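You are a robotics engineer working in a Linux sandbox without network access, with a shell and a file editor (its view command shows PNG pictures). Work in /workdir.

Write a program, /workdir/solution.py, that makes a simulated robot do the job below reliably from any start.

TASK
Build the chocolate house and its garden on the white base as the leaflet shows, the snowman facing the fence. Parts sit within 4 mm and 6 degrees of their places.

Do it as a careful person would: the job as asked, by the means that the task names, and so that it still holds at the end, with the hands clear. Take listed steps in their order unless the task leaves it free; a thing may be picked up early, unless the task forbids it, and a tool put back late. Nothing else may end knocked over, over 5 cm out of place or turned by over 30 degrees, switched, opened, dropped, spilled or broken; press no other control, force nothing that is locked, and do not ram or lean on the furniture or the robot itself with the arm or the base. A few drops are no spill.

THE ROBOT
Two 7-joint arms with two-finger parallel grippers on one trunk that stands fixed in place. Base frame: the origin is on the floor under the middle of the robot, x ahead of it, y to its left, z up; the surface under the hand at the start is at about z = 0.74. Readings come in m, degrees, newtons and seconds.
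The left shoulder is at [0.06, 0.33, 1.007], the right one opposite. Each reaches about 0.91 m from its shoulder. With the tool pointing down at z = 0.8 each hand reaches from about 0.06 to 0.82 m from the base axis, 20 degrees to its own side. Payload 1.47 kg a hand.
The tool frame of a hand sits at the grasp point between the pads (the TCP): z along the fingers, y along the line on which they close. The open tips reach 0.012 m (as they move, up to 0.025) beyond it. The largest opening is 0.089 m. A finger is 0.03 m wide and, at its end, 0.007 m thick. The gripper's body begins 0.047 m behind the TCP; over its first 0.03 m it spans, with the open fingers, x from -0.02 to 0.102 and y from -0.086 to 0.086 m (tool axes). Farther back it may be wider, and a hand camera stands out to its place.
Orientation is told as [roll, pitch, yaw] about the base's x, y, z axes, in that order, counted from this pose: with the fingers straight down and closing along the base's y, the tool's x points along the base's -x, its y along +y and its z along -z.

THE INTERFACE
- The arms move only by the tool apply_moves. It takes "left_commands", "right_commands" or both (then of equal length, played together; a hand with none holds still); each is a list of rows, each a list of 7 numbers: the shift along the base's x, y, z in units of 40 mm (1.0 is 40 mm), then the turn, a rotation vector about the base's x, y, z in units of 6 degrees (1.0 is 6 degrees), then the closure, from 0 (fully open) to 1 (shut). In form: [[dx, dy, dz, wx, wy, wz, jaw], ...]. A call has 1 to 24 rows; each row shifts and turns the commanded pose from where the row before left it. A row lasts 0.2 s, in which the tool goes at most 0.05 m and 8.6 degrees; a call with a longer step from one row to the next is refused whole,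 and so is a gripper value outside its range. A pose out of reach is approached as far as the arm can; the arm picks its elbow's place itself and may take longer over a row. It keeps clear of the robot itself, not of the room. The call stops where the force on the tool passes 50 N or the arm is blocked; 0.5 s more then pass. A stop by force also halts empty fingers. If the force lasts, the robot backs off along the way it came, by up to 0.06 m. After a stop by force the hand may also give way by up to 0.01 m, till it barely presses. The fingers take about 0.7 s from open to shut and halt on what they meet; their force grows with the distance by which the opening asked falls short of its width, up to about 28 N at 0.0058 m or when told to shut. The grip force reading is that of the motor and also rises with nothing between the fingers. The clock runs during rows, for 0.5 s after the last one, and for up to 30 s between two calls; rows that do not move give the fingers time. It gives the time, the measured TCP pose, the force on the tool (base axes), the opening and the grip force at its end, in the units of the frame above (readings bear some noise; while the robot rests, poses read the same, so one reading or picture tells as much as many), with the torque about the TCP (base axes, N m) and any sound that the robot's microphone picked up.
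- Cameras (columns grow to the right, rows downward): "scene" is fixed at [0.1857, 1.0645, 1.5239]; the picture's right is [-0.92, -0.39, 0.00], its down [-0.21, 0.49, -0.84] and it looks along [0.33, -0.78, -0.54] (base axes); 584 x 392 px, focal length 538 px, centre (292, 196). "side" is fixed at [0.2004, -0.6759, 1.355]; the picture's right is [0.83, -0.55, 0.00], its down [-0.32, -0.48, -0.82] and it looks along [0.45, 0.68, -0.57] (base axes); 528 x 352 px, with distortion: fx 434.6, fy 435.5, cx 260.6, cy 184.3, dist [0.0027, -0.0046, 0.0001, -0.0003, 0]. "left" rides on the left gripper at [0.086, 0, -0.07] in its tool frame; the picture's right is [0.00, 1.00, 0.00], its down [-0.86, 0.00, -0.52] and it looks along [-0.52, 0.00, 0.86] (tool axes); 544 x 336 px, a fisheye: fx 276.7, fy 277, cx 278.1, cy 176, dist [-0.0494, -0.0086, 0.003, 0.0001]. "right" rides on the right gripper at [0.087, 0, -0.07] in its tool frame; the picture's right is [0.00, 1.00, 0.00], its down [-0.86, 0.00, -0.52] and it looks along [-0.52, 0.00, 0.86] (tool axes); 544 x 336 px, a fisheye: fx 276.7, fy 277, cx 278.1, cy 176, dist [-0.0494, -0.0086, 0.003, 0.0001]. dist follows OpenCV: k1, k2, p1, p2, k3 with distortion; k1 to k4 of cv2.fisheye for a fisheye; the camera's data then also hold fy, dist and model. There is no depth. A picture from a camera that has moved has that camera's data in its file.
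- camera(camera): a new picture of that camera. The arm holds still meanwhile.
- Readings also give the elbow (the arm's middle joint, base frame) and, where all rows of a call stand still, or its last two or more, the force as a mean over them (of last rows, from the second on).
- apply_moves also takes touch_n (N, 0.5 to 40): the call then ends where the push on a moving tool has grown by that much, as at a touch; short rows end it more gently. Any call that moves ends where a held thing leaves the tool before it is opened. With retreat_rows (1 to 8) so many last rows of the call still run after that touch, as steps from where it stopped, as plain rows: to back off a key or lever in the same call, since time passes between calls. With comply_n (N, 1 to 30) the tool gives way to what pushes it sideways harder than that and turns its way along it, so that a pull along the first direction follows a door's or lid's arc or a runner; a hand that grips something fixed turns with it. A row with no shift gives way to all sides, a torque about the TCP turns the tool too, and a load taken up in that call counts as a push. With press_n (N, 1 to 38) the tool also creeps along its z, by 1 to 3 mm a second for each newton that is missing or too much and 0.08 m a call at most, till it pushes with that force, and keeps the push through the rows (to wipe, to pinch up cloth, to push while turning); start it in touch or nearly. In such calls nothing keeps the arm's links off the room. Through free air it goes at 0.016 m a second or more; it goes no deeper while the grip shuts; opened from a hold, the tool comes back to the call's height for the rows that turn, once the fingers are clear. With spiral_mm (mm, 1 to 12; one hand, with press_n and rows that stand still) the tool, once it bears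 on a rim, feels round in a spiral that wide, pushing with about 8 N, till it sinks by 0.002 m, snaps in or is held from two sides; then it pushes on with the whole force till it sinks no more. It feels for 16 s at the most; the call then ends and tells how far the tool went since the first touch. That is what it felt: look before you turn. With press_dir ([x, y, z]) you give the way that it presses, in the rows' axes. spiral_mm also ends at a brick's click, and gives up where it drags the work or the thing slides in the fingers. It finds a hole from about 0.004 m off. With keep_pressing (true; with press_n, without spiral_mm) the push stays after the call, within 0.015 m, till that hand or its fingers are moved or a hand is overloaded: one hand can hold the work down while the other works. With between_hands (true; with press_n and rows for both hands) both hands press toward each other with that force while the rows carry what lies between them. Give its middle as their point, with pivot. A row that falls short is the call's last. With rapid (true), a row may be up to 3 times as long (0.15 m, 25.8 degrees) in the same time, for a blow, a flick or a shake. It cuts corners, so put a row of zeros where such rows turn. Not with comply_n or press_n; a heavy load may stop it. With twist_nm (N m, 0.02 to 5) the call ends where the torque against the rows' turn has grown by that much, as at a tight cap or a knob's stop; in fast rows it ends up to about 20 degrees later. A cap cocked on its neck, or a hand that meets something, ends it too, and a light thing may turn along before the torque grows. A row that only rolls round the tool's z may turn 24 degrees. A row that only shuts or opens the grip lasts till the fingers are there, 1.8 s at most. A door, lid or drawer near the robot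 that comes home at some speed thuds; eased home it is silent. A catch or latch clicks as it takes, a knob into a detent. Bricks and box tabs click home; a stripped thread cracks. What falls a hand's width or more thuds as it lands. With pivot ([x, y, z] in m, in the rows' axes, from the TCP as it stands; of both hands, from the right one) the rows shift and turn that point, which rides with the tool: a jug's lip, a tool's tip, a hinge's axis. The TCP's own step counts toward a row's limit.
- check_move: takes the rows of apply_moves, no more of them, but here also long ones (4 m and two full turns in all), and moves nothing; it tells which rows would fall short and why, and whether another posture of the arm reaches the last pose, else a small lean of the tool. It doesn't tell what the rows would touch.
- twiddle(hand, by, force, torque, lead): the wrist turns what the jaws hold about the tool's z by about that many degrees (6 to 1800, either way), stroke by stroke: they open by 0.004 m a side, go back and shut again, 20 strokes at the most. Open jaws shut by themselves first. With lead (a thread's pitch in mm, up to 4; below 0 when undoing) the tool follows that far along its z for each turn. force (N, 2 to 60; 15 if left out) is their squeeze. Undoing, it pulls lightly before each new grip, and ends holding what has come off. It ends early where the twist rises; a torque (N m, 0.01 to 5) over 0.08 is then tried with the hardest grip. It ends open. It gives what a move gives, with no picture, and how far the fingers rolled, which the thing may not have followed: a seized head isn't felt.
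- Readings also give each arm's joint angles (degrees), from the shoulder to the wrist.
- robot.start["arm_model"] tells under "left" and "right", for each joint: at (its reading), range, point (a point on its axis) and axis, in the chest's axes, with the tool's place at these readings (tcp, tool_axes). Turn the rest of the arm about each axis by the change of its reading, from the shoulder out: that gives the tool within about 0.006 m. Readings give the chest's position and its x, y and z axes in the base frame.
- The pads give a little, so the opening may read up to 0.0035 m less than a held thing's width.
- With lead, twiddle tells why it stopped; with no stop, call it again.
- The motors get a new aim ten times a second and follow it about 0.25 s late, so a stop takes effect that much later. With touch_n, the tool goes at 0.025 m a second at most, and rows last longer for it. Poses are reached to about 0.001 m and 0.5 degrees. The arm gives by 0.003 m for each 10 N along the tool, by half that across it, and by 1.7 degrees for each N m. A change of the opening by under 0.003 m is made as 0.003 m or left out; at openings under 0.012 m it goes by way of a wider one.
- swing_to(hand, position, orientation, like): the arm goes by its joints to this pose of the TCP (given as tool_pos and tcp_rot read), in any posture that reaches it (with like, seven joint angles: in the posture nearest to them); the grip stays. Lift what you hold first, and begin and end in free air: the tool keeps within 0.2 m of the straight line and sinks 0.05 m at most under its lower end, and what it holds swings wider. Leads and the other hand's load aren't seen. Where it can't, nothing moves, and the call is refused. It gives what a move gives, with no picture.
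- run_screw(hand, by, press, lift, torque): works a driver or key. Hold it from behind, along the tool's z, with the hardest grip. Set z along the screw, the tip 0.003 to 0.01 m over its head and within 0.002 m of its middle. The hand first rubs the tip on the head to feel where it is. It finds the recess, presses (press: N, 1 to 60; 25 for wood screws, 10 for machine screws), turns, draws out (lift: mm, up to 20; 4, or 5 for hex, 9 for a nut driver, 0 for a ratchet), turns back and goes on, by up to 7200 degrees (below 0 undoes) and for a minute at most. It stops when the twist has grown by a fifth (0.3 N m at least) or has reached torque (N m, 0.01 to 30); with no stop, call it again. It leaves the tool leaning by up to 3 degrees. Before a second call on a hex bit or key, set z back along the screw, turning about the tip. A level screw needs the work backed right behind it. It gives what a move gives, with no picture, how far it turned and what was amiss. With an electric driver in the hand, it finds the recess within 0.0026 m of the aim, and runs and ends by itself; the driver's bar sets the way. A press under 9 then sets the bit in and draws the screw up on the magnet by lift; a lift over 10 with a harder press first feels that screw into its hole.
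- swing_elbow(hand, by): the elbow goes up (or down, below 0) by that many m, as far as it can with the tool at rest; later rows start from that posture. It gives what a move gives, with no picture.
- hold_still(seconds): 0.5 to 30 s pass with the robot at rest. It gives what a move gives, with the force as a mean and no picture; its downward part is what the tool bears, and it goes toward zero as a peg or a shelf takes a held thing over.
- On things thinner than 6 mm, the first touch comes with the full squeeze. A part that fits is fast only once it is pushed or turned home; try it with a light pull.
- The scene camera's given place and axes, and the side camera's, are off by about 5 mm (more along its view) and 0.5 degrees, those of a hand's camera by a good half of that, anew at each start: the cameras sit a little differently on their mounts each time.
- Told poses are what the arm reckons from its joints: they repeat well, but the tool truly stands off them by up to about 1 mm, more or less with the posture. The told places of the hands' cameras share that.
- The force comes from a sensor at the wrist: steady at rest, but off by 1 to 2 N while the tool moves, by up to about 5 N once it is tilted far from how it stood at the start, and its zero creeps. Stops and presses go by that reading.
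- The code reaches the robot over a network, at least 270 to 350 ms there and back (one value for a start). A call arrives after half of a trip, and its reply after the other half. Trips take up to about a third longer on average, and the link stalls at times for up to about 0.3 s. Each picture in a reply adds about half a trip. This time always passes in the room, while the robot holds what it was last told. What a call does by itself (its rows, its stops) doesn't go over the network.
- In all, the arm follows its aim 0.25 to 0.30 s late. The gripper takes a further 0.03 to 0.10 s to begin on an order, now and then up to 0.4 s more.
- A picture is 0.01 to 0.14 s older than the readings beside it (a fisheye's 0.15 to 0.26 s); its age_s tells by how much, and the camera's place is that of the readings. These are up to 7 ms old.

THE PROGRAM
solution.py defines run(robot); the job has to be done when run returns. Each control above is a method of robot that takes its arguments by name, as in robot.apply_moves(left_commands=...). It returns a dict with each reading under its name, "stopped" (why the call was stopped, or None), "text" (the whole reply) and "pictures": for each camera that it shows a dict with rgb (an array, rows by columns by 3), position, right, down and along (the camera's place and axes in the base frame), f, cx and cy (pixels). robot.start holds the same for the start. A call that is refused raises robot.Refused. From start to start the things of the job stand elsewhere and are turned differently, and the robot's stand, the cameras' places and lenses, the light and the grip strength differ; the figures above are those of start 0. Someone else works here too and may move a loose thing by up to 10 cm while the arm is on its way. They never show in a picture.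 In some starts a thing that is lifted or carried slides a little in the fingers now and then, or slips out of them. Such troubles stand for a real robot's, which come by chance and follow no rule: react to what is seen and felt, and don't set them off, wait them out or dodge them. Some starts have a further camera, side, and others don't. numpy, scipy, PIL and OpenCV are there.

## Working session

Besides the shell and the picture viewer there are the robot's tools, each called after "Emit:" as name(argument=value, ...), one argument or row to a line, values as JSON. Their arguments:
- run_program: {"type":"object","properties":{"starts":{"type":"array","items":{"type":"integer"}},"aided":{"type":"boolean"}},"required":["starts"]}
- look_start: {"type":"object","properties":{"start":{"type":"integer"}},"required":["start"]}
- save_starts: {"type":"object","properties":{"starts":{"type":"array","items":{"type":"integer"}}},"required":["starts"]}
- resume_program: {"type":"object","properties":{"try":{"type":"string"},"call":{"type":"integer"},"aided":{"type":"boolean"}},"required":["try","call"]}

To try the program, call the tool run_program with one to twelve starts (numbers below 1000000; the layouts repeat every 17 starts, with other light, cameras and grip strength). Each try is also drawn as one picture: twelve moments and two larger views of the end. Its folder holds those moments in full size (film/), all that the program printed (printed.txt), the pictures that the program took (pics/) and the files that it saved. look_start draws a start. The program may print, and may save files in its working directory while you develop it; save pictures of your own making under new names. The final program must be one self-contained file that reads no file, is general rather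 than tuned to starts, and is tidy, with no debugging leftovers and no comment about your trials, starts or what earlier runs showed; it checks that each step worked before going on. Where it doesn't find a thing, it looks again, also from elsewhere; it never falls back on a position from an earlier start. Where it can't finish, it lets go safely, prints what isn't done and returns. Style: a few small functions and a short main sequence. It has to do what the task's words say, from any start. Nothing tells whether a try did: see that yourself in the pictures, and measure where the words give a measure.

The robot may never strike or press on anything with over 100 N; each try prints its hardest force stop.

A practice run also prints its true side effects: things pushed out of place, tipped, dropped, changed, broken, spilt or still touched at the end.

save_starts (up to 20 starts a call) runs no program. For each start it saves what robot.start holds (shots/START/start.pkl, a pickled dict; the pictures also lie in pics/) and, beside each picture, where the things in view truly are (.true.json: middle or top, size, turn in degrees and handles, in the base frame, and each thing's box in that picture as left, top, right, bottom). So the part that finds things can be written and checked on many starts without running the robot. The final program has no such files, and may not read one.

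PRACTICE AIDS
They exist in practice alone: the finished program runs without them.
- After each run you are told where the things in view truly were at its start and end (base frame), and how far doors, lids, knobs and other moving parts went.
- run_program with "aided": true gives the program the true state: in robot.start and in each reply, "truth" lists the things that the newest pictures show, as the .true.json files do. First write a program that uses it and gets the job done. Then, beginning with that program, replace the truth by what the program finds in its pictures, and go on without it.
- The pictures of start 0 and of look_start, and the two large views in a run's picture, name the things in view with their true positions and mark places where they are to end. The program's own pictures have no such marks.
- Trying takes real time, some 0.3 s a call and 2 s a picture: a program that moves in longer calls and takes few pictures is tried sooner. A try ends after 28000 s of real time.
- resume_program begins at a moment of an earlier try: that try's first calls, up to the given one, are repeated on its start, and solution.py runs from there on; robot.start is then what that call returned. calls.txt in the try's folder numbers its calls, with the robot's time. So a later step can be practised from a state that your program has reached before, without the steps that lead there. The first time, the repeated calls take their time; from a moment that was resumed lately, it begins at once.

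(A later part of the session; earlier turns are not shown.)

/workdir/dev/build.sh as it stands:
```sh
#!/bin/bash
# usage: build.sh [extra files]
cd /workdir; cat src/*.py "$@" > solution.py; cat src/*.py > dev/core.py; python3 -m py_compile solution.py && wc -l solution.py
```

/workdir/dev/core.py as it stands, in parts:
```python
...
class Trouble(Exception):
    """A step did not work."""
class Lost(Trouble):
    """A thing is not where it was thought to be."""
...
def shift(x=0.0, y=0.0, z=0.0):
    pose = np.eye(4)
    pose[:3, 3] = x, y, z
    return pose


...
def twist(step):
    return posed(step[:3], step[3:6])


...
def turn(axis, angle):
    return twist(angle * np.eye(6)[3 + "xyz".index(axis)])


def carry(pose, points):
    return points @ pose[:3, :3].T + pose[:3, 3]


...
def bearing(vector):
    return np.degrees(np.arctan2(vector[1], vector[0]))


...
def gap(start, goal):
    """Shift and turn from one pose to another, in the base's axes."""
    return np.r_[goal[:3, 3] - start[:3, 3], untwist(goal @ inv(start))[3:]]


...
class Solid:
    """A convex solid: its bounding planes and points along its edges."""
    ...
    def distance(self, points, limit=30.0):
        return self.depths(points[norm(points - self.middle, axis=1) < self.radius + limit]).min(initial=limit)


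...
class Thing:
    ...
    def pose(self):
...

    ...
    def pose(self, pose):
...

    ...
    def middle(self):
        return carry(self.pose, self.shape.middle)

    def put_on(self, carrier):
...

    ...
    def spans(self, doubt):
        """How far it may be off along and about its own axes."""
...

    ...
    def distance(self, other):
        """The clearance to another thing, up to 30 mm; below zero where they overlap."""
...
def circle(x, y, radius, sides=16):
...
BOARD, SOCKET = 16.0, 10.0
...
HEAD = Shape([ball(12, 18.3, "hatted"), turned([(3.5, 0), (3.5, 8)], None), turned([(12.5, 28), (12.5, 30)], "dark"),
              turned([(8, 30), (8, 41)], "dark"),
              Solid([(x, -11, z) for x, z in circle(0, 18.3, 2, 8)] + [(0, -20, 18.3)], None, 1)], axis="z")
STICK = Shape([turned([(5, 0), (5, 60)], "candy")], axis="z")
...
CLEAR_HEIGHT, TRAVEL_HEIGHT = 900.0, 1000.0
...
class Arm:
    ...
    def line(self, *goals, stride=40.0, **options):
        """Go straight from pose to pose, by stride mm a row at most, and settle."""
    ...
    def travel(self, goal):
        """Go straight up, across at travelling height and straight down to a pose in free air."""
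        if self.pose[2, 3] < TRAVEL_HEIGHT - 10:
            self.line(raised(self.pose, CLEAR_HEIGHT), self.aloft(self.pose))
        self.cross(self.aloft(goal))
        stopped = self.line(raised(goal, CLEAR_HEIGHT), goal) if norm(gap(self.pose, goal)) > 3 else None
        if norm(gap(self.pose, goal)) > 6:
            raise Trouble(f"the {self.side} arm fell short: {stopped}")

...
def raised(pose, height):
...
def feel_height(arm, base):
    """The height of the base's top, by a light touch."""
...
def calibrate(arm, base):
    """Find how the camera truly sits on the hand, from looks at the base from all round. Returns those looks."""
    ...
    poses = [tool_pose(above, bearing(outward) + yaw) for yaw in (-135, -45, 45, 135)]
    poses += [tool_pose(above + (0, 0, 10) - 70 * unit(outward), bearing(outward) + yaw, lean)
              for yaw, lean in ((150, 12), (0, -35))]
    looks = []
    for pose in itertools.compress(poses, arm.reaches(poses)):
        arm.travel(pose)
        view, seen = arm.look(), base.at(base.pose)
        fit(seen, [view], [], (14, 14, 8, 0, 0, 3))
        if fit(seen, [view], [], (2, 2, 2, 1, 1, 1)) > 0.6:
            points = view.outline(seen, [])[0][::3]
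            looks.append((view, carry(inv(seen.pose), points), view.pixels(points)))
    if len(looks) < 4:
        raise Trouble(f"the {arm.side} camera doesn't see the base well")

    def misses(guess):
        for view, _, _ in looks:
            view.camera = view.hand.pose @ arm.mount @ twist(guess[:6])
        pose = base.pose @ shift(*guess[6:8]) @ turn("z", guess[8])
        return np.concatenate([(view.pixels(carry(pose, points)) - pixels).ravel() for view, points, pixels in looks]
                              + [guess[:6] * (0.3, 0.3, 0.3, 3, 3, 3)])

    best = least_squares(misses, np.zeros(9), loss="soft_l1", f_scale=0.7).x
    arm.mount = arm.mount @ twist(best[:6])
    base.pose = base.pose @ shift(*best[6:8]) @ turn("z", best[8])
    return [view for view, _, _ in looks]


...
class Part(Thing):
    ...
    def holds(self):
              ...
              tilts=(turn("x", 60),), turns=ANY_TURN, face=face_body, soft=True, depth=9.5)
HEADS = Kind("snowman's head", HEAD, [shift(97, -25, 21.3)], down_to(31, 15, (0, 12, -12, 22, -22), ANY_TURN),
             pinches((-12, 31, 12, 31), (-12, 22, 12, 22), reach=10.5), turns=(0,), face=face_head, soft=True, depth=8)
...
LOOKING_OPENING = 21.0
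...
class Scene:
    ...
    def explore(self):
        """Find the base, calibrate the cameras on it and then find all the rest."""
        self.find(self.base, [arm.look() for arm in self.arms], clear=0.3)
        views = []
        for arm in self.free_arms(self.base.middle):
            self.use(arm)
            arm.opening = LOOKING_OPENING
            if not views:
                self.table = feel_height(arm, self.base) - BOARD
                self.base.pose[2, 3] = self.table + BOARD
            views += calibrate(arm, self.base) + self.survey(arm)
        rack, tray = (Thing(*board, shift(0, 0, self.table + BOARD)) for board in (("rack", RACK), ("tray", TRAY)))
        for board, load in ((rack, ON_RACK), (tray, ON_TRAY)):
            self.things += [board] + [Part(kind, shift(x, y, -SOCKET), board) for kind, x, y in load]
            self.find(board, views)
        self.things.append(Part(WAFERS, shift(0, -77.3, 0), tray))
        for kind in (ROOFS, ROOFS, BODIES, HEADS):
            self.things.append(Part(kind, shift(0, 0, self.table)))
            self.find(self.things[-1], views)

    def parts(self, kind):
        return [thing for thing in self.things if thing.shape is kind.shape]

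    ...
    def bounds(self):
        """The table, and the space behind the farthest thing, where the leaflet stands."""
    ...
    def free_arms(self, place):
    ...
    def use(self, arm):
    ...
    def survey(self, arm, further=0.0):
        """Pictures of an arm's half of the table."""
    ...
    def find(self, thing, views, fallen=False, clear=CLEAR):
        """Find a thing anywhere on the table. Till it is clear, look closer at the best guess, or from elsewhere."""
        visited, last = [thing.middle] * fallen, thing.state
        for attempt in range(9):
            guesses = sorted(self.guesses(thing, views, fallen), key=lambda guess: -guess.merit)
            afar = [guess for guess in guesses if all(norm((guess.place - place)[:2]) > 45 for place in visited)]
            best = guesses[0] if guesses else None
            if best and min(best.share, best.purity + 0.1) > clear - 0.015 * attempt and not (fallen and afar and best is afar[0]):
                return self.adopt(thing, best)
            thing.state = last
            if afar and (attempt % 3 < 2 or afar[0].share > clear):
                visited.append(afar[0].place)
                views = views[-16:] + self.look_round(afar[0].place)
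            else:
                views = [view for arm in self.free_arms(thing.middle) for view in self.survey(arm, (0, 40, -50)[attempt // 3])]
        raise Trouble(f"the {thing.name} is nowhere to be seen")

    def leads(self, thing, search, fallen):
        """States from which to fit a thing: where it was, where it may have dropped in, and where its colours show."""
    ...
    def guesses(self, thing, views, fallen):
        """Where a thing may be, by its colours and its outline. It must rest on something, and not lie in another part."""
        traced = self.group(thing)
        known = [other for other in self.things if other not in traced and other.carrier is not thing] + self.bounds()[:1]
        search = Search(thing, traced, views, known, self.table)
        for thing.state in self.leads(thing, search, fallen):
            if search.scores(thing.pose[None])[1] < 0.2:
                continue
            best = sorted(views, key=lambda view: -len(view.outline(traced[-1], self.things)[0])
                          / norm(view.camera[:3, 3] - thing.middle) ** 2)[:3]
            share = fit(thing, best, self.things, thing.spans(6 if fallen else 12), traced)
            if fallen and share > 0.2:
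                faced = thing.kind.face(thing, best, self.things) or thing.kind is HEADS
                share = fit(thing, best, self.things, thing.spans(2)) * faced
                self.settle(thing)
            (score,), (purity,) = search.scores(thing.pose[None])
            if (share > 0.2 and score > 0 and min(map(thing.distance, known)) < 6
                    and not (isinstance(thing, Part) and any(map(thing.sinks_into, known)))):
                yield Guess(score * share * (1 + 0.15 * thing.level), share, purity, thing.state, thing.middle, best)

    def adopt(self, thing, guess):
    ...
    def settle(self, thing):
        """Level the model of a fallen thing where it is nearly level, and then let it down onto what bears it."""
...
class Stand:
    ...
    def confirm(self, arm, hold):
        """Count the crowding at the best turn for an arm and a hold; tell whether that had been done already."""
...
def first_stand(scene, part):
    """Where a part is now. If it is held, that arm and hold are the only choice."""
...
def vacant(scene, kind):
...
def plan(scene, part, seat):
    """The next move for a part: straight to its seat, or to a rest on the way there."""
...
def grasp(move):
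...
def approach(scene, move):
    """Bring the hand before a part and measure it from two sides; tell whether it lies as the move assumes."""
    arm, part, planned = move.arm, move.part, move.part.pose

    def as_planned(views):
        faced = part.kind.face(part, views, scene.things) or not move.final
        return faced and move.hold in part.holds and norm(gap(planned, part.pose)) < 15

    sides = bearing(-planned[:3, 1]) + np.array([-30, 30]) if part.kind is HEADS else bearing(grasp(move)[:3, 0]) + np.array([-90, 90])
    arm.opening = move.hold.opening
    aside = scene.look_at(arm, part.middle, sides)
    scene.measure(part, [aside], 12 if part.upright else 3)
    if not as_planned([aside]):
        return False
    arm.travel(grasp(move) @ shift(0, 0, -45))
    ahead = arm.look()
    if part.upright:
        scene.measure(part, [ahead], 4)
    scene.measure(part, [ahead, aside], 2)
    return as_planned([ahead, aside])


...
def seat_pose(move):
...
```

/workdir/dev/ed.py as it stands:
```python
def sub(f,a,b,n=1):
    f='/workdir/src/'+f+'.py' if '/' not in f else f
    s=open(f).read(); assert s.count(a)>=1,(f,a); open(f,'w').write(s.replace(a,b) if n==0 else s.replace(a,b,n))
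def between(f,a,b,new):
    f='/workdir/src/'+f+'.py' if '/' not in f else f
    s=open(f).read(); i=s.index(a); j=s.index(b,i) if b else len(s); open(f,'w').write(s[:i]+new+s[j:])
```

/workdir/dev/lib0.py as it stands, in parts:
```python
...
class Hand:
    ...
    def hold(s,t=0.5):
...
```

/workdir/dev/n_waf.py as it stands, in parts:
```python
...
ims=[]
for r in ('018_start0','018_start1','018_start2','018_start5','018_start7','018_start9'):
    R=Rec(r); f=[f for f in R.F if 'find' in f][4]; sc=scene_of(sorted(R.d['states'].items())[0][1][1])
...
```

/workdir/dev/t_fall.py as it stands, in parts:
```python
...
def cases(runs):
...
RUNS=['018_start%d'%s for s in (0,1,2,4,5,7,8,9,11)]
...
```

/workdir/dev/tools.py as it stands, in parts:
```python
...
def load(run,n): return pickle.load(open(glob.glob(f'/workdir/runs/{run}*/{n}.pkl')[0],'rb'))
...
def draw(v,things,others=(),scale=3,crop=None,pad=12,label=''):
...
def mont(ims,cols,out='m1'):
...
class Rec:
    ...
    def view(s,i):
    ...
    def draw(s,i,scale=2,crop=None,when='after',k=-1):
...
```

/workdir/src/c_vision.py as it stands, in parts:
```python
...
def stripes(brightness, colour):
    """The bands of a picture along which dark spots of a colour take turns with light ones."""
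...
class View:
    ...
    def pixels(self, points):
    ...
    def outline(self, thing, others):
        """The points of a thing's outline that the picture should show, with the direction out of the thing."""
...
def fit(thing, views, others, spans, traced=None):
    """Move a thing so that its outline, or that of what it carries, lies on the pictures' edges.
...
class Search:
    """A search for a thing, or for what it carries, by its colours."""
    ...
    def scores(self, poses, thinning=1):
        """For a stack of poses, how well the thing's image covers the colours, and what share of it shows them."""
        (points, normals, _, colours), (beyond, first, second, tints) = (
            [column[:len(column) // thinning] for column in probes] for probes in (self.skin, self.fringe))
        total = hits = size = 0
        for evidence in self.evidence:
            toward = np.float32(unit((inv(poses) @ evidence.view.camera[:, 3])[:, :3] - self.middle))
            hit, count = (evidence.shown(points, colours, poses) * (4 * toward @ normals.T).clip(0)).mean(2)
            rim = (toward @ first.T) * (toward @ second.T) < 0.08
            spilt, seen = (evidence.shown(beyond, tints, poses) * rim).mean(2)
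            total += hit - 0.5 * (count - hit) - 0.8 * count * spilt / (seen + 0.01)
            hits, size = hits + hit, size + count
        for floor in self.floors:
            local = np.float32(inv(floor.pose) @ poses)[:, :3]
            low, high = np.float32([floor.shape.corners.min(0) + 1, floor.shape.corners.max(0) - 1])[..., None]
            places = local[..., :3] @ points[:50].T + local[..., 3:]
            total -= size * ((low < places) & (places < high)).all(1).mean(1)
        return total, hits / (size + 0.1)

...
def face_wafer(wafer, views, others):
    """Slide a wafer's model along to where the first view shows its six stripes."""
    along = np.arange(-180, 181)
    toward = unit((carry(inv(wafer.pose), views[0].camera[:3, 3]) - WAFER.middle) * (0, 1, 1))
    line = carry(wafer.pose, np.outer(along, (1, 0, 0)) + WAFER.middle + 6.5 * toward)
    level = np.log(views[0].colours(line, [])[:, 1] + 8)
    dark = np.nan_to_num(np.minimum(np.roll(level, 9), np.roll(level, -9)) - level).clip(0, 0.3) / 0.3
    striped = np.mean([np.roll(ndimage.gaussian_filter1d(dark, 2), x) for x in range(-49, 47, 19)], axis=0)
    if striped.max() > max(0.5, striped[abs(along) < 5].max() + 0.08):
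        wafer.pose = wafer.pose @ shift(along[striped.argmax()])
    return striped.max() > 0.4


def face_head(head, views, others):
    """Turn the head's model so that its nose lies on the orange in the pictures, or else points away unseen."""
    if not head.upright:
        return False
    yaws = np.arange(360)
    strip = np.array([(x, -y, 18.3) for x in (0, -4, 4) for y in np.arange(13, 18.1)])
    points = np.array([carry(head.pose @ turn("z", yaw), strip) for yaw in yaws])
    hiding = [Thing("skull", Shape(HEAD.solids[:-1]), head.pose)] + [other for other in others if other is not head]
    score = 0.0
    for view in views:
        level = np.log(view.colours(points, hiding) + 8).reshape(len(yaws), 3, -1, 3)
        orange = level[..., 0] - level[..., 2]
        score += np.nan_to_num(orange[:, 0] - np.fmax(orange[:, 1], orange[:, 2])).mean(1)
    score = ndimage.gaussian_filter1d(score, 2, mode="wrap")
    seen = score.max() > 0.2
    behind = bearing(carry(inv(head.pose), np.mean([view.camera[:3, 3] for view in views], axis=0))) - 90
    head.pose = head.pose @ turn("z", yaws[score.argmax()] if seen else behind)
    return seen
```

```bash
cd /workdir; python3 - <<'EOF'
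import sys; sys.path.insert(0,'dev')
from ed import *
f='c_vision'
sub(f,'''striped[abs(along) < 5].max() + 0.08):
        wafer.pose = wafer.pose @ shift(along[striped.argmax()])
''','''striped[abs(along) < 12].max() + 0.08):
        wafer.pose = wafer.pose @ shift(along[striped.argmax()])
        fit(wafer, views, others, (8, 0, 0, 0, 0, 0))
''')
sub(f,'''"""Slide a wafer's model along to where the first view shows its six stripes."""''','''"""Slide a wafer's model along to where the first view shows its six stripes, and then to where its ends are."""''')
sub('f_scene','min(best.share, best.purity + 0.1) > clear - 0.015 * attempt and not','best.share > clear - 0.015 * attempt and best.purity > 0.4 and not')
EOF
dev/build.sh; (dev/py dev/t_fall2.py > /tmp/a.txt 2>&1 & dev/py dev/t_init.py 018_start{0,1,2,7} > /tmp/b.txt 2>&1; wait); cut -c1-130 /tmp/a.txt; cat /tmp/b.txt
```

```text
1654 solution.py
0wall 90 6s  => [-1.3 -0.2  0.2] t90  | m2.16 s0.99 p0.76 d1 t90 | m2.15 s1.00 p0.76 d2 t90 | m2.13 s1.00 p0.76 d2 t90
0body 115 16s  => [ 0.8  0.2 -0.1] t114  | m1.25 s0.81 p0.55 d1 t114 | m1.25 s0.81 p0.55 d1 t114 | m1.25 s0.81 p0.55 d1 t114
0ence 90 4s  => [-0.6 -0.5  0.2] t90  | m3.98 s0.89 p0.88 d1 t90 | m3.95 s0.88 p0.88 d1 t90 | m3.95 s0.88 p0.88 d1 t90
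1able 76 8s  => [ 22.    1.9 -10.2] t0 UP | m0.11 s0.67 p0.62 d24 t0 | m0.11 s0.69 p0.52 d12 t68 | m0.07 s0.54 p0.58 d24 t180
1wall 0 5s  => [ 0.3 -0.2  0.3] t0 UP | m1.80 s0.86 p0.76 d0 t0 | m1.80 s0.86 p0.76 d0 t0 | m1.71 s0.86 p0.75 d0 t0
1tick 0 4s  => [-0.   0.3 -0.2] t0 UP | m2.85 s0.82 p0.91 d0 t0 | m2.85 s0.82 p0.91 d0 t0 | m2.84 s0.81 p0.91 d0 t0
2tree 0 4s  => [ 0.2  0.5 -0.6] t0 UP | m1.82 s0.84 p0.91 d1 t0 | m1.80 s0.84 p0.91 d1 t0 | m1.80 s0.84 p0.91 d1 t0
2body 0 11s  => [ 0.5 -0.7 -0. ] t0 UP | m0.97 s0.63 p0.69 d1 t0 | m0.97 s0.64 p0.68 d1 t0 | m0.94 s0.62 p0.68 d2 t0
4able 80 8s  => [-18.3  20.9  -1.1] t0 UP | m0.21 s0.31 p0.58 d28 t0 | m0.04 s0.30 p0.43 d11 t180
4ence 0 5s  => [-1.3  1.5  9.9] t0 UP | m0.98 s0.52 p0.78 d10 t0 | m0.98 s0.52 p0.78 d10 t0 | m0.97 s0.79 p0.83 d1 t180
5wall 0 5s  => [0.4 0.2 0.5] t0 UP | m1.99 s0.95 p0.65 d1 t0 | m1.99 s0.95 p0.65 d1 t0 | m1.91 s0.95 p0.64 d1 t0
5body 55 11s  => [-0.9 -0.4  0.3] t54  | m2.20 s0.88 p0.66 d1 t54 | m2.19 s0.88 p0.66 d1 t54 | m2.19 s0.88 p0.66 d1 t54
5ence 9 5s  => [1.2 0.6 5. ] t0 UP | m0.45 s0.43 p0.64 d5 t0 | m0.44 s0.43 p0.64 d5 t0 | m0.40 s0.37 p0.61 d6 t180
7able 0 7s  => [-0.9 -0.4  0. ] t0 UP | m1.27 s0.77 p0.67 d1 t0 | m1.26 s0.76 p0.67 d1 t0 | m1.25 s0.76 p0.67 d1 t0
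7door 90 4s  => [0.8 0.9 0.5] t90  | m4.20 s0.83 p0.92 d1 t90 | m4.17 s0.82 p0.92 d1 t90 | m3.86 s0.87 p0.92 d1 t90
7body 55 11s  => [-1.3 -0.4  1.2] t58  | m1.19 s0.94 p0.63 d2 t58 | m1.16 s0.93 p0.62 d2 t55 | m1.15 s0.92 p0.62 d2 t55
7head None 4s  =>  t90  | m0.70 s0.53 p0.72 d-1 t90 | m0.70 s0.53 p0.71 d-1 t90 | m0.05 s0.41 p0.41 d-1 t90
8able 0 8s  => [-0.2  0.5 -0.2] t0 UP | m1.13 s0.80 p0.78 d1 t0 | m1.03 s0.80 p0.79 d1 t0 | m1.02 s0.78 p0.78 d1 t0
8wall 8 7s  => [ 0.3  1.3 -0.5] t8  | m1.79 s0.87 p0.73 d1 t8 | m1.79 s0.87 p0.73 d1 t8 | m1.31 s0.87 p0.69 d1 t8
9able 6 5s  => [-0.   0.9  1.2] t6  | m0.76 s0.92 p0.61 d1 t6 | m0.76 s0.92 p0.61 d1 t6 | m0.60 s0.46 p0.60 d6 t0
9door 90 4s  => [-0.8 -0.   0.6] t90  | m5.21 s0.97 p0.80 d1 t90 | m5.21 s0.97 p0.80 d1 t90 | m4.52 s0.97 p0.80 d1 t90
9tree 90 6s  => [0.5 1.3 0.6] t90  | m3.47 s0.84 p0.97 d1 t90 | m3.47 s0.84 p0.97 d1 t90 | m3.43 s0.83 p0.97 d2 t90
11tree 90 5s  => [-0.7 -0.5  0.3] t90  | m4.21 s0.89 p0.96 d1 t90 | m4.20 s0.89 p0.96 d1 t90 | m4.15 s0.89 p0.95 d1 t90
11body 119 21s 
11tick 93 3s  => [-1.6  2.6  0.8] t90  | m2.11 s0.70 p0.90 d3 t90 | m2.09 s0.69 p0.90 d3 t90 | m2.01 s0.69 p0.90 d3 t90
0 64s base m0.7 s0.76 p0.74 d4/-0 | rack m0.6 s0.54 p0.64 d2/0 | tray m1.1 s0.43 p0.68 d7/-0 | roof m3.9 s0.58 p0.85 d3/0 | roof m2.2 s0.52 p0.82 d5/178 | body m0.9 s0.83 p0.55 d0/135 | head m0.8 s0.59 p0.58 d1/0 | wafer 
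1 60s base m1.0 s0.79 p0.78 d3/-0 | rack m1.1 s0.80 p0.69 d0/0 | tray m2.6 s0.75 p0.80 d0/-0 | roof m6.3 s0.81 p0.81 d3/0 | roof m4.2 s0.75 p0.82 d1/0 | body m1.8 s0.73 p0.51 d4/-6 | head m0.5 s0.64 p0.53 d0/-0 | wafer m0.78 s0.61 p0.53 d0
2 59s base m0.8 s0.73 p0.76 d2/-0 | rack m0.3 s0.44 p0.59 d7/-1 | tray m1.8 s0.56 p0.68 d6/-1 | roof m3.5 s0.47 p0.84 d7/0 | roof m0.7 s0.42 p0.44 d6/1 | body m0.8 s0.49 p0.48 d7/-152 | head m0.5 s0.38 p0.44 d3/-4 | wafer m1.45 s0.70 p0.55 d2
7 44s base m0.9 s0.57 p0.76 d10/-0 | rack m2.0 s0.83 p0.72 d0/0 | tray m1.6 s0.51 p0.73 d2/-0 | roof m3.4 s0.71 p0.81 d8/0 | roof m3.4 s0.71 p0.81 d8/0 | body m1.1 s0.78 p0.44 d3/56 | head m0.4 s0.79 p0.44 d0/0 | wafer m0.84 s0.59 p0.54 d9
```

```bash
cd /workdir; python3 - <<'EOF'
import sys; sys.path.insert(0,'dev')
from ed import *
f='c_vision'
sub(f,'places = local[..., :3] @ points[:50].T + local[..., 3:]','places = local[..., :3] @ points[points[:, 2] > min(SOCKET, 0.6 * self.middle[2])][:40].T + local[..., 3:]')
sub('f_scene','score * share * (1 + 0.15','score * share ** 2 * (1 + 0.15')
EOF
dev/build.sh; dev/py dev/t_fall2.py 4ence 5ence 4able 8able 11tick; cat > /tmp/p.py <<'EOF'
from t_fall import *
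ims=[]
for name,R,sc,part,idx,t in cases(['018_start7']):
    if name!='7head': continue
    vs=[R.view(i) for i in idx]; part.put_on(None)
    known=[o for o in sc.things if o is not part]+sc.bounds()[:1]; S=Search(part,[part],vs,known,sc.table)
    L=[s for s in sc.leads(part,S,True) if S.scores((s[0].pose@s[1] if s[0] else s[1])[None])[1]>.2]
    best=None
    for part.state in L:
        a=S.scores(part.pose[None]); sh=fit(part,vs,sc.things,part.spans(6)); p=part.pose; sc.settle(part)
        print(np.ravel(a),'%.2f'%sh,carry(p,HEAD.middle),part.middle,part.pose[2,:3],np.ravel(S.scores(part.pose[None])),min(map(part.distance,known)))
        if best is None or sh>best[0]: best=sh,p
    part.pose=best[1]
    mont([draw(v,[part],[],4,(300,300)) for v in vs],3)
EOF
dev/py /tmp/p.py
```

```text
1654 solution.py
4able 80 7s  => [ 36.2 -13.8 -47.6] t90  | m0.09 s0.33 p0.65 d61 t90 | m0.08 s0.30 p0.64 d18 t61 | m0.08 s0.31 p0.54 d13 t0
4ence 0 4s  => [-0.1  1.2 -0.1] t0 UP | m1.78 s0.92 p0.90 d1 t0 | m1.78 s0.92 p0.90 d1 t0 | m1.78 s0.92 p0.90 d1 t0
5ence 9 4s  => [ 1.1 -0.4 -0.3] t8  | m0.71 s0.82 p0.68 d1 t8 | m0.71 s0.82 p0.68 d1 t8 | m0.23 s0.45 p0.68 d5 t0
8able 0 7s  => [-0.2  0.5 -0.2] t0 UP | m1.31 s0.80 p0.78 d1 t0 | m1.23 s0.81 p0.79 d1 t0 | m1.12 s0.78 p0.78 d1 t0
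11tick 93 3s  => [-1.6  2.6  0.8] t90  | m1.47 s0.70 p0.90 d3 t90 | m1.45 s0.69 p0.90 d3 t90 | m1.38 s0.69 p0.90 d3 t90
[1.17 0.72] 0.53 [ 581.96 -473.94  760.02] [ 581.96 -473.94  760.02] [0. 1. 0.] [1.14 0.72] 0.5000000000000036
[0.23 0.44] 0.39 [ 582.63 -469.39  760.02] [ 582.63 -469.39  760.02] [-0.  1. -0.] [0.08 0.41] 0.5000000000000036
[1.17 0.72] 0.54 [ 581.96 -474.    760.02] [ 581.96 -474.    760.02] [0. 1. 0.] [1.14 0.72] 0.49999999999999645
[0.23 0.44] 0.39 [ 582.75 -469.25  760.02] [ 582.75 -469.25  760.02] [-0.  1. -0.] [0.1  0.41] 0.5000000000000036
[1.36 0.76] 0.85 [ 581.6  -478.37  752.01] [ 581.6  -478.37  752.01] [-0.    1.    0.07] [1.15 0.73] -7.622494186159091
[0.13 0.43] 0.57 [ 582.67 -475.64  750.32] [ 582.67 -475.64  750.32] [-0.    0.98 -0.2 ] [0.02 0.43] -8.387023262988954
[1.26 0.76] 0.82 [ 581.6  -478.41  751.95] [ 581.6  -478.41  751.95] [-0.  1.  0.] [1.16 0.74] -7.564978792530393
[0.18 0.42] 0.59 [ 582.51 -474.94  751.06] [ 582.51 -474.94  751.06] [ 0.    0.99 -0.1 ] [0.1  0.43] -8.152447134126621
```

View /workdir/v/m1.png

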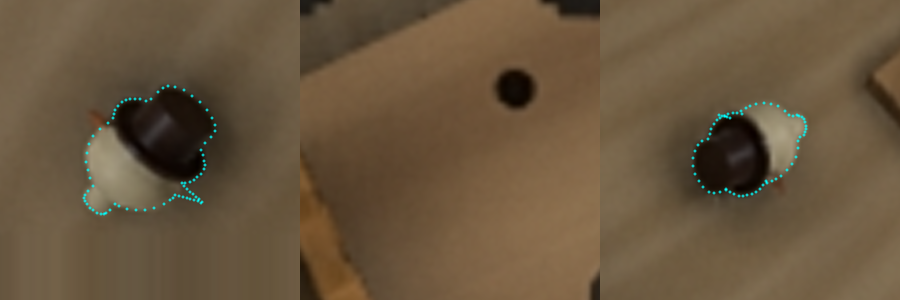

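```bash
cd /workdir; python3 - <<'EOF'
import sys; sys.path.insert(0,'dev')
from ed import *
sub('b_kit','Solid([(x, -11, z) for x, z in circle(0, 18.3, 2, 8)] + [(0, -20, 18.3)], None, 1)','Solid([(x, 11, z) for x, z in circle(0, 18.3, 2, 8)] + [(0, 20, 18.3)], None, 1)')
sub('e_parts','[shift(97, -25, 21.3)]','[shift(97, -25, 21.3) @ turn("z", 180)]')
sub('c_vision','strip = np.array([(x, -y, 18.3)','strip = np.array([(x, y, 18.3)')
sub('c_vision','for view in views], axis=0))) - 90','for view in views], axis=0))) + 90')
sub('h_job','bearing(-planned[:3, 1])','bearing(planned[:3, 1])')
EOF
dev/build.sh; dev/py dev/t_fall2.py 7head; cat runs/018_start3/log.txt | cut -c1-200 | tail -32; for s in 9 8 5 7; do echo; echo "== $s"; cat runs/018_start$s/printed.txt; done
```

```text
1654 solution.py
7head None 3s  =>  t90  | m1.09 s0.88 p0.74 d-1 t90 | m1.06 s0.86 p0.74 d-1 t90 | m0.96 s0.89 p0.73 d-1 t86
0 find base views [0, 1]
0    fit#1 base 1 v [0, 1] share 0.00 [0. 0. 0. 0. 0. 0.]
0    fit#2 base 1 v [0, 1] share 0.78 [ 0.7  -1.19  0.    0.    0.   -0.01]
0    fit#3 base 1 v [0, 1] share 0.23 [-0.9   1.03  0.    0.    0.   -0.04]
0    fit#4 base 1 v [0, 1] share 0.38 [-7.61 -1.4   0.    0.    0.    0.55]
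0    fit#5 base 1 v [0, 1] share 0.16 [6.47 6.69 0.   0.   0.   0.31]
0    fit#6 base 1 v [0, 1] share 0.26 [ 1.57 -3.31  0.    0.    0.    1.73]
0    fit#7 base 1 v [0, 1] share 0.21 [-7.59  8.6   0.    0.    0.    1.66]
0    fit#8 base 1 v [0, 1] share 0.11 [-1.22 -3.9   0.    0.    0.    1.56]
0    fit#9 base 1 v [0, 1] share 0.12 [ 3.12 -4.05  0.    0.    0.   -4.66]
0    fit#10 base 1 v [0, 1] share 0.23 [-11.65   7.27   0.     0.     0.     2.44]
0    fit#11 base 1 v [0, 1] share 0.24 [12.78 -2.    0.    0.    0.    2.05]
0 found base [445.65 151.26 756.     0.     0.    -7.63] upright 2.0s truth [-2.7  0.4  0. ] tilt 0/0 dyaw 0.6
18    call 6 apply_moves {'touch_n': 4} stopped in row 24 (left hand): TOUCH
20    call 7 apply_moves {'touch_n': 4} stopped in row 4 (left hand): TOUCH
20 felt 756.11
28    fit#12 base 1 v [2] share 0.11 [-8.1   7.62 -7.57  0.    0.   -0.28]
28    fit#13 base 1 v [2] share 0.14 [ 0.02  0.07  0.62  0.27 -1.    0.06]
36    fit#14 base 1 v [3] share 0.20 [14.3   9.07 -4.09  0.    0.   -0.56]
36    fit#15 base 1 v [3] share 0.23 [ 0.03  0.14  0.77 -1.28 -0.1   0.19]
44    fit#16 base 1 v [4] share 0.16 [ 9.35  2.8  -7.96  0.    0.    0.3 ]
44    fit#17 base 1 v [4] share 0.15 [-0.13  0.01  0.69 -0.36 -0.21 -0.08]
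52    fit#18 base 1 v [5] share 0.13 [-10.63   1.03  -5.43   0.     0.    -0.35]
52    fit#19 base 1 v [5] share 0.14 [ 0.17 -0.14 -0.04  0.11 -0.14  0.1 ]
59    fit#20 base 1 v [6] share 0.18 [21.12  1.01 -1.41  0.    0.   -1.7 ]
59    fit#21 base 1 v [6] share 0.22 [ 1.85 -0.34 -1.29 -0.15 -0.74  0.96]
59 TROUBLE in calibrate the left camera doesn't see the base well

== 9

  DROP-able-descent o o o <499 set_in: gable would not go in> ^ableL1 <552 build: out of time> FAIL *ableL3 
  DROP-door-swing o o o <816 pick: door wasn't caught> <844 pick: door wasn't caught> <862 approach: left arm fell short: None> <880 approach: left arm fell short: stopped in row 8 (left hand): the force on the tool passed its limit at 50 N (the readings are from after the stop); the commanded pose is now the measured one> <906 pick: door wasn't caught> <932 pick: door wasn't caught> <958 pick: door wasn't caught> <977 approach: left arm fell short: None> <1003 pick: door wasn't caught> <1028 pick: door wasn't caught> <1028 build: out of time> FAIL 
  DROP-tree-swing o <1097 plan: and can bring the tree to its place> FAIL
calls 458 pics 110 sim 1111 real 2360 cpu 110

== 8

  DROP-able-swing o ableL1 OK 
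  DROP-wall-descent o o <361 plan: and can bring the side wall to its place> FAIL o <469 pick: fence wasn't caught> <501 pick: fence wasn't caught> <513 approach: fence lost> o <543 plan: and can bring the fence to its place> FAIL
calls 246 pics 59 sim 556 real 1078 cpu 74

== 5
o 
  DROP-wall-swing o o o <346 approach: side wall lost> o o o o o o <597 build: out of time> FAIL 
  DROP-body-swing o _bodyL1 <746 place: snowman's body lost> o <772 plan: and can bring the snowman's body to its place> FAIL 
  DROP-ence-descent o o o <984 pick: fence wasn't caught> <1019 pick: fence wasn't caught> <1053 pick: fence wasn't caught> <1077 approach: fence lost> o <1143 pick: fence wasn't caught> <1175 pick: fence wasn't caught> <1207 pick: fence wasn't caught> <1207 build: out of time> FAIL
calls 514 pics 136 sim 1214 real 2319 cpu 173

== 7

  DROP-able-swing o o o ableL1 OK 
  DROP-door-descent o <481 plan: and can bring the door to its place> FAIL <520 pick: snowman's body lost> o 
  DROP-body-descent o bodyL1 OK 
  DROP-head-swing o <790 approach: snowman's head lost> o o o <955 approach: snowman's head lost> o <1013 approach: snowman's head lost> o o o <1155 build: out of time> FAIL
calls 483 pics 128 sim 1162 real 2166 cpu 110
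```

```bash
cd /workdir; python3 - <<'EOF'
import sys; sys.path.insert(0,'dev')
from ed import *
f='f_scene'
between(f,'        views = []\n        for arm in self.free_arms(self.base','        rack, tray =','''        views = []
        for arm in self.free_arms(self.base.middle):
            views += self.tune(arm, feel=not views) + self.survey(arm)
''')
sub(f,'''    def parts(self, kind):''','''    def tune(self, arm, feel):
        """Calibrate an arm's camera on the base, if asked after feeling its height. Returns the looks that it took."""
        arm.opening = LOOKING_OPENING
        for _ in range(4):
            with contextlib.suppress(Trouble):
                self.use(arm)
                if feel:
                    self.table = feel_height(arm, self.base) - BOARD
                    self.base.pose[2, 3] = self.table + BOARD
                return calibrate(arm, self.base)
            self.find(self.base, self.survey(arm), clear=0.3)
        raise Trouble(f"the {arm.side} camera can't be calibrated")

    def parts(self, kind):''')
f='d_arm'
between(f,'        if fit(seen, [view], [], (2, 2, 2, 1, 1, 1)) > 0.6:','    def misses','''        share = fit(seen, [view], [], (2, 2, 2, 1, 1, 1))
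        if share < 0.3:
            raise Lost(base)
        if share > 0.6:
            points = view.outline(seen, [])[0][::3]
            looks.append((view, carry(inv(seen.pose), points), view.pixels(points)))
    if len(looks) < 4:
        raise Lost(base)

''')
sub(f,'''    arm.mount = arm.mount @ twist(best[:6])
''','''    if np.percentile(abs(misses(best)), 90) > 1.5:
        raise Lost(base)
    arm.mount = arm.mount @ twist(best[:6])
''')
between(f,'        stopped = self.line(raised(goal','        if norm(gap(self.pose, goal)) > 6','''        stopped = None
        for pose, options in ((raised(goal, CLEAR_HEIGHT), {}), (goal, {"stride": 10, "touch_n": 10})):
            if norm(gap(self.pose, pose)) > 3 and not stopped:
                stopped = self.line(pose, **options)
''')
EOF
dev/build.sh; grep -h -B12 "calibrated" runs/01[78]*/log.txt | grep fit | awk '{for(i=1;i<=NF;i++) if($i=="share") print $(i+1)}' | sort -n | head -8 | xargs; cat > dev/t_fall3.py <<'EOF'
from t_fall import *
import os
only=sys.argv[1:]; C=pickle.load(open('/tmp/found.pkl','rb')) if os.path.exists('/tmp/found.pkl') else {}
for name,R,sc,part,idx,t in cases(RUNS):
    if only and name not in only: continue
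    if name not in C:
        vs=[R.view(i) for i in idx]; part.put_on(None); G=sorted(sc.guesses(part,vs,True),key=lambda g:-g.merit)
        C[name]=None
        if G and G[0].share>.55: sc.adopt(part,G[0]); C[name]=part.pose,part.upright
        pickle.dump(C,open('/tmp/found.pkl','wb'))
    if C[name] is None: continue
    part.state=(None,)+C[name]; out=[]; t0=time.time(); seat=vacant(sc,part.kind)[0]
    for _ in range(4):
        try: m=plan(sc,part,seat)
        except Trouble:
            st=first_stand(sc,part); a=np.isfinite(st.costs).any((0,2)).sum()
            for h in range(len(part.holds)):
                for arm in (0,1):
                    while np.isfinite(st.costs[arm,h].min()) and not st.confirm(arm,h): pass
            out.append('NO PLAN reach %d free %s near %s'%(a,np.flatnonzero(np.isfinite(st.costs).any((0,2))),[(t.name,round(part.distance(t))) for t in sc.things if t is not part and part.distance(t)<25])); break
        out.append('%s %s %.1f h%d w%.0f lean %.0f>%.0f'%('final' if m.final else 'slot' if m.carrier else 'stand' if m.seat[2,2]>.99 else 'lay',m.arm.side[0],m.cost,part.holds.index(m.hold),m.hold.width,*[np.degrees(np.arccos(-T[2,2])) for T in (grasp(m),seat_pose(m)@m.hold.pose)]))
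        part.state=m.carrier,m.seat,bool(m.carrier or m.seat[2,2]>.99)
        if m.final: break
    print(name,'%.0fs'%(time.time()-t0),' | '.join(out),flush=True)
EOF
rm -f /tmp/found.pkl; dev/py dev/t_fall3.py
```

```text
1670 solution.py
0.92 0.93 0.93 0.93 0.93 0.93 0.93 0.93
0wall 0s final l 3.7 h17 w81 lean 44>46
0body 6s lay r 13.6 h46 w33 lean 20>39 | final r 2.3 h1 w33 lean 48>12
0ence 3s final l 5.7 h16 w70 lean 52>38
1able 0s final l 0.5 h1 w7 lean 12>12
1wall 0s final l 0.2 h0 w7 lean 0>nan
1tick 0s final r 0.0 h0 w10 lean 0>nan
2tree 0s final l 0.0 h0 w7 lean nan>nan
2body 1s final l 0.2 h0 w33 lean nan>nan
4ence 1s final r 5.4 h7 w7 lean 20>20
5wall 0s final r 0.3 h0 w7 lean 0>0
5body 1s final r 2.1 h1 w33 lean 43>12
5ence 0s final l 0.8 h2 w7 lean 2>10
7able 0s final l 0.2 h0 w7 lean 0>0
7door 5s NO PLAN reach 90 free [] near [('base', 0), ('gable', 2)]
7body 3s final l 4.5 h13 w33 lean 34>24
7head 4s stand r 5.6 h128 w24 lean 52>38 | final l 0.2 h56 w15 lean 12>12
8able 0s final l 0.3 h0 w7 lean 0>0
8wall 0s final r 0.1 h0 w7 lean 8>0
9able 0s final l 0.2 h0 w7 lean 6>0
9door 3s lay r 11.5 h75 w58 lean 0>0 | final r 3.8 h11 w28 lean 52>38
9tree 3s NO PLAN reach 73 free [] near [('tray', 1), ('fence', 16), ('roof', 22)]
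11tree 5s lay l 11.1 h106 w50 lean 0>0 | final r 3.8 h17 w38 lean 34>56
11tick 1s final r 3.8 h53 w10 lean 34>56/workdir/dev/t_fall3.py:21: RuntimeWarning: invalid value encountered in arccos
  out.append('%s %s %.1f h%d w%.0f lean %.0f>%.0f'%('final' if m.final else 'slot' if m.carrier else 'stand' if m.seat[2,2]>.99 else 'lay',m.arm.side[0],m.cost,part.holds.index(m.hold),m.hold.width,*[np.degrees(np.arccos(-T[2,2])) for T in (grasp(m),seat_pose(m)@m.hold.pose)]))
```

```bash
cd /workdir; ls; wc -l src/*.py dev/*.py; cat dev/build.sh
```

```text
__pycache__
dev
pics
runs
shots
solution.py
src
start0
v
   259 src/a_geometry.py
    62 src/b_kit.py
   421 src/c_vision.py
   236 src/d_arm.py
   118 src/e_parts.py
   197 src/f_scene.py
   143 src/g_plan.py
   234 src/h_job.py
    80 dev/ba.py
    23 dev/ba2.py
    53 dev/cam.py
  1670 dev/core.py
    26 dev/drop.py
     8 dev/e1.py
    61 dev/e2.py
    25 dev/e3.py
    18 dev/e4.py
    16 dev/e5.py
    16 dev/e6.py
    32 dev/e7.py
     6 dev/ed.py
    96 dev/hook.py
    30 dev/kin.py
    12 dev/lay.py
    50 dev/lib0.py
     6 dev/limit.py
   154 dev/n_search.py
    16 dev/n_show.py
    14 dev/n_waf.py
    13 dev/show.py
    30 dev/t_col.py
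    34 dev/t_dims.py
    33 dev/t_face.py
    25 dev/t_fall.py
    19 dev/t_fall2.py
    24 dev/t_fall3.py
    20 dev/t_find.py
     8 dev/t_hand.py
    17 dev/t_init.py
    16 dev/t_lie.py
    25 dev/t_lie2.py
    21 dev/t_marks.py
     6 dev/t_mem.py
    10 dev/t_p3.py
    32 dev/t_plan.py
    12 dev/t_rack.py
    14 dev/t_search.py
    24 dev/t_slide.py
    24 dev/t_tray.py
    11 dev/t_waf.py
    55 dev/tools.py
     7 dev/v1.py
    19 dev/v2.py
    14 dev/v3.py
    14 dev/v4.py
    20 dev/v5.py
    49 dev/x1.py
    17 dev/x2.py
    17 dev/x3.py
    23 dev/x4.py
    11 dev/x5.py
    21 dev/x6.py
     8 dev/x_quick.py
  4775 total
#!/bin/bash
# usage: build.sh [extra files]
cd /workdir; cat src/*.py "$@" > solution.py; cat src/*.py > dev/core.py; python3 -m py_compile solution.py && wc -l solution.py
```

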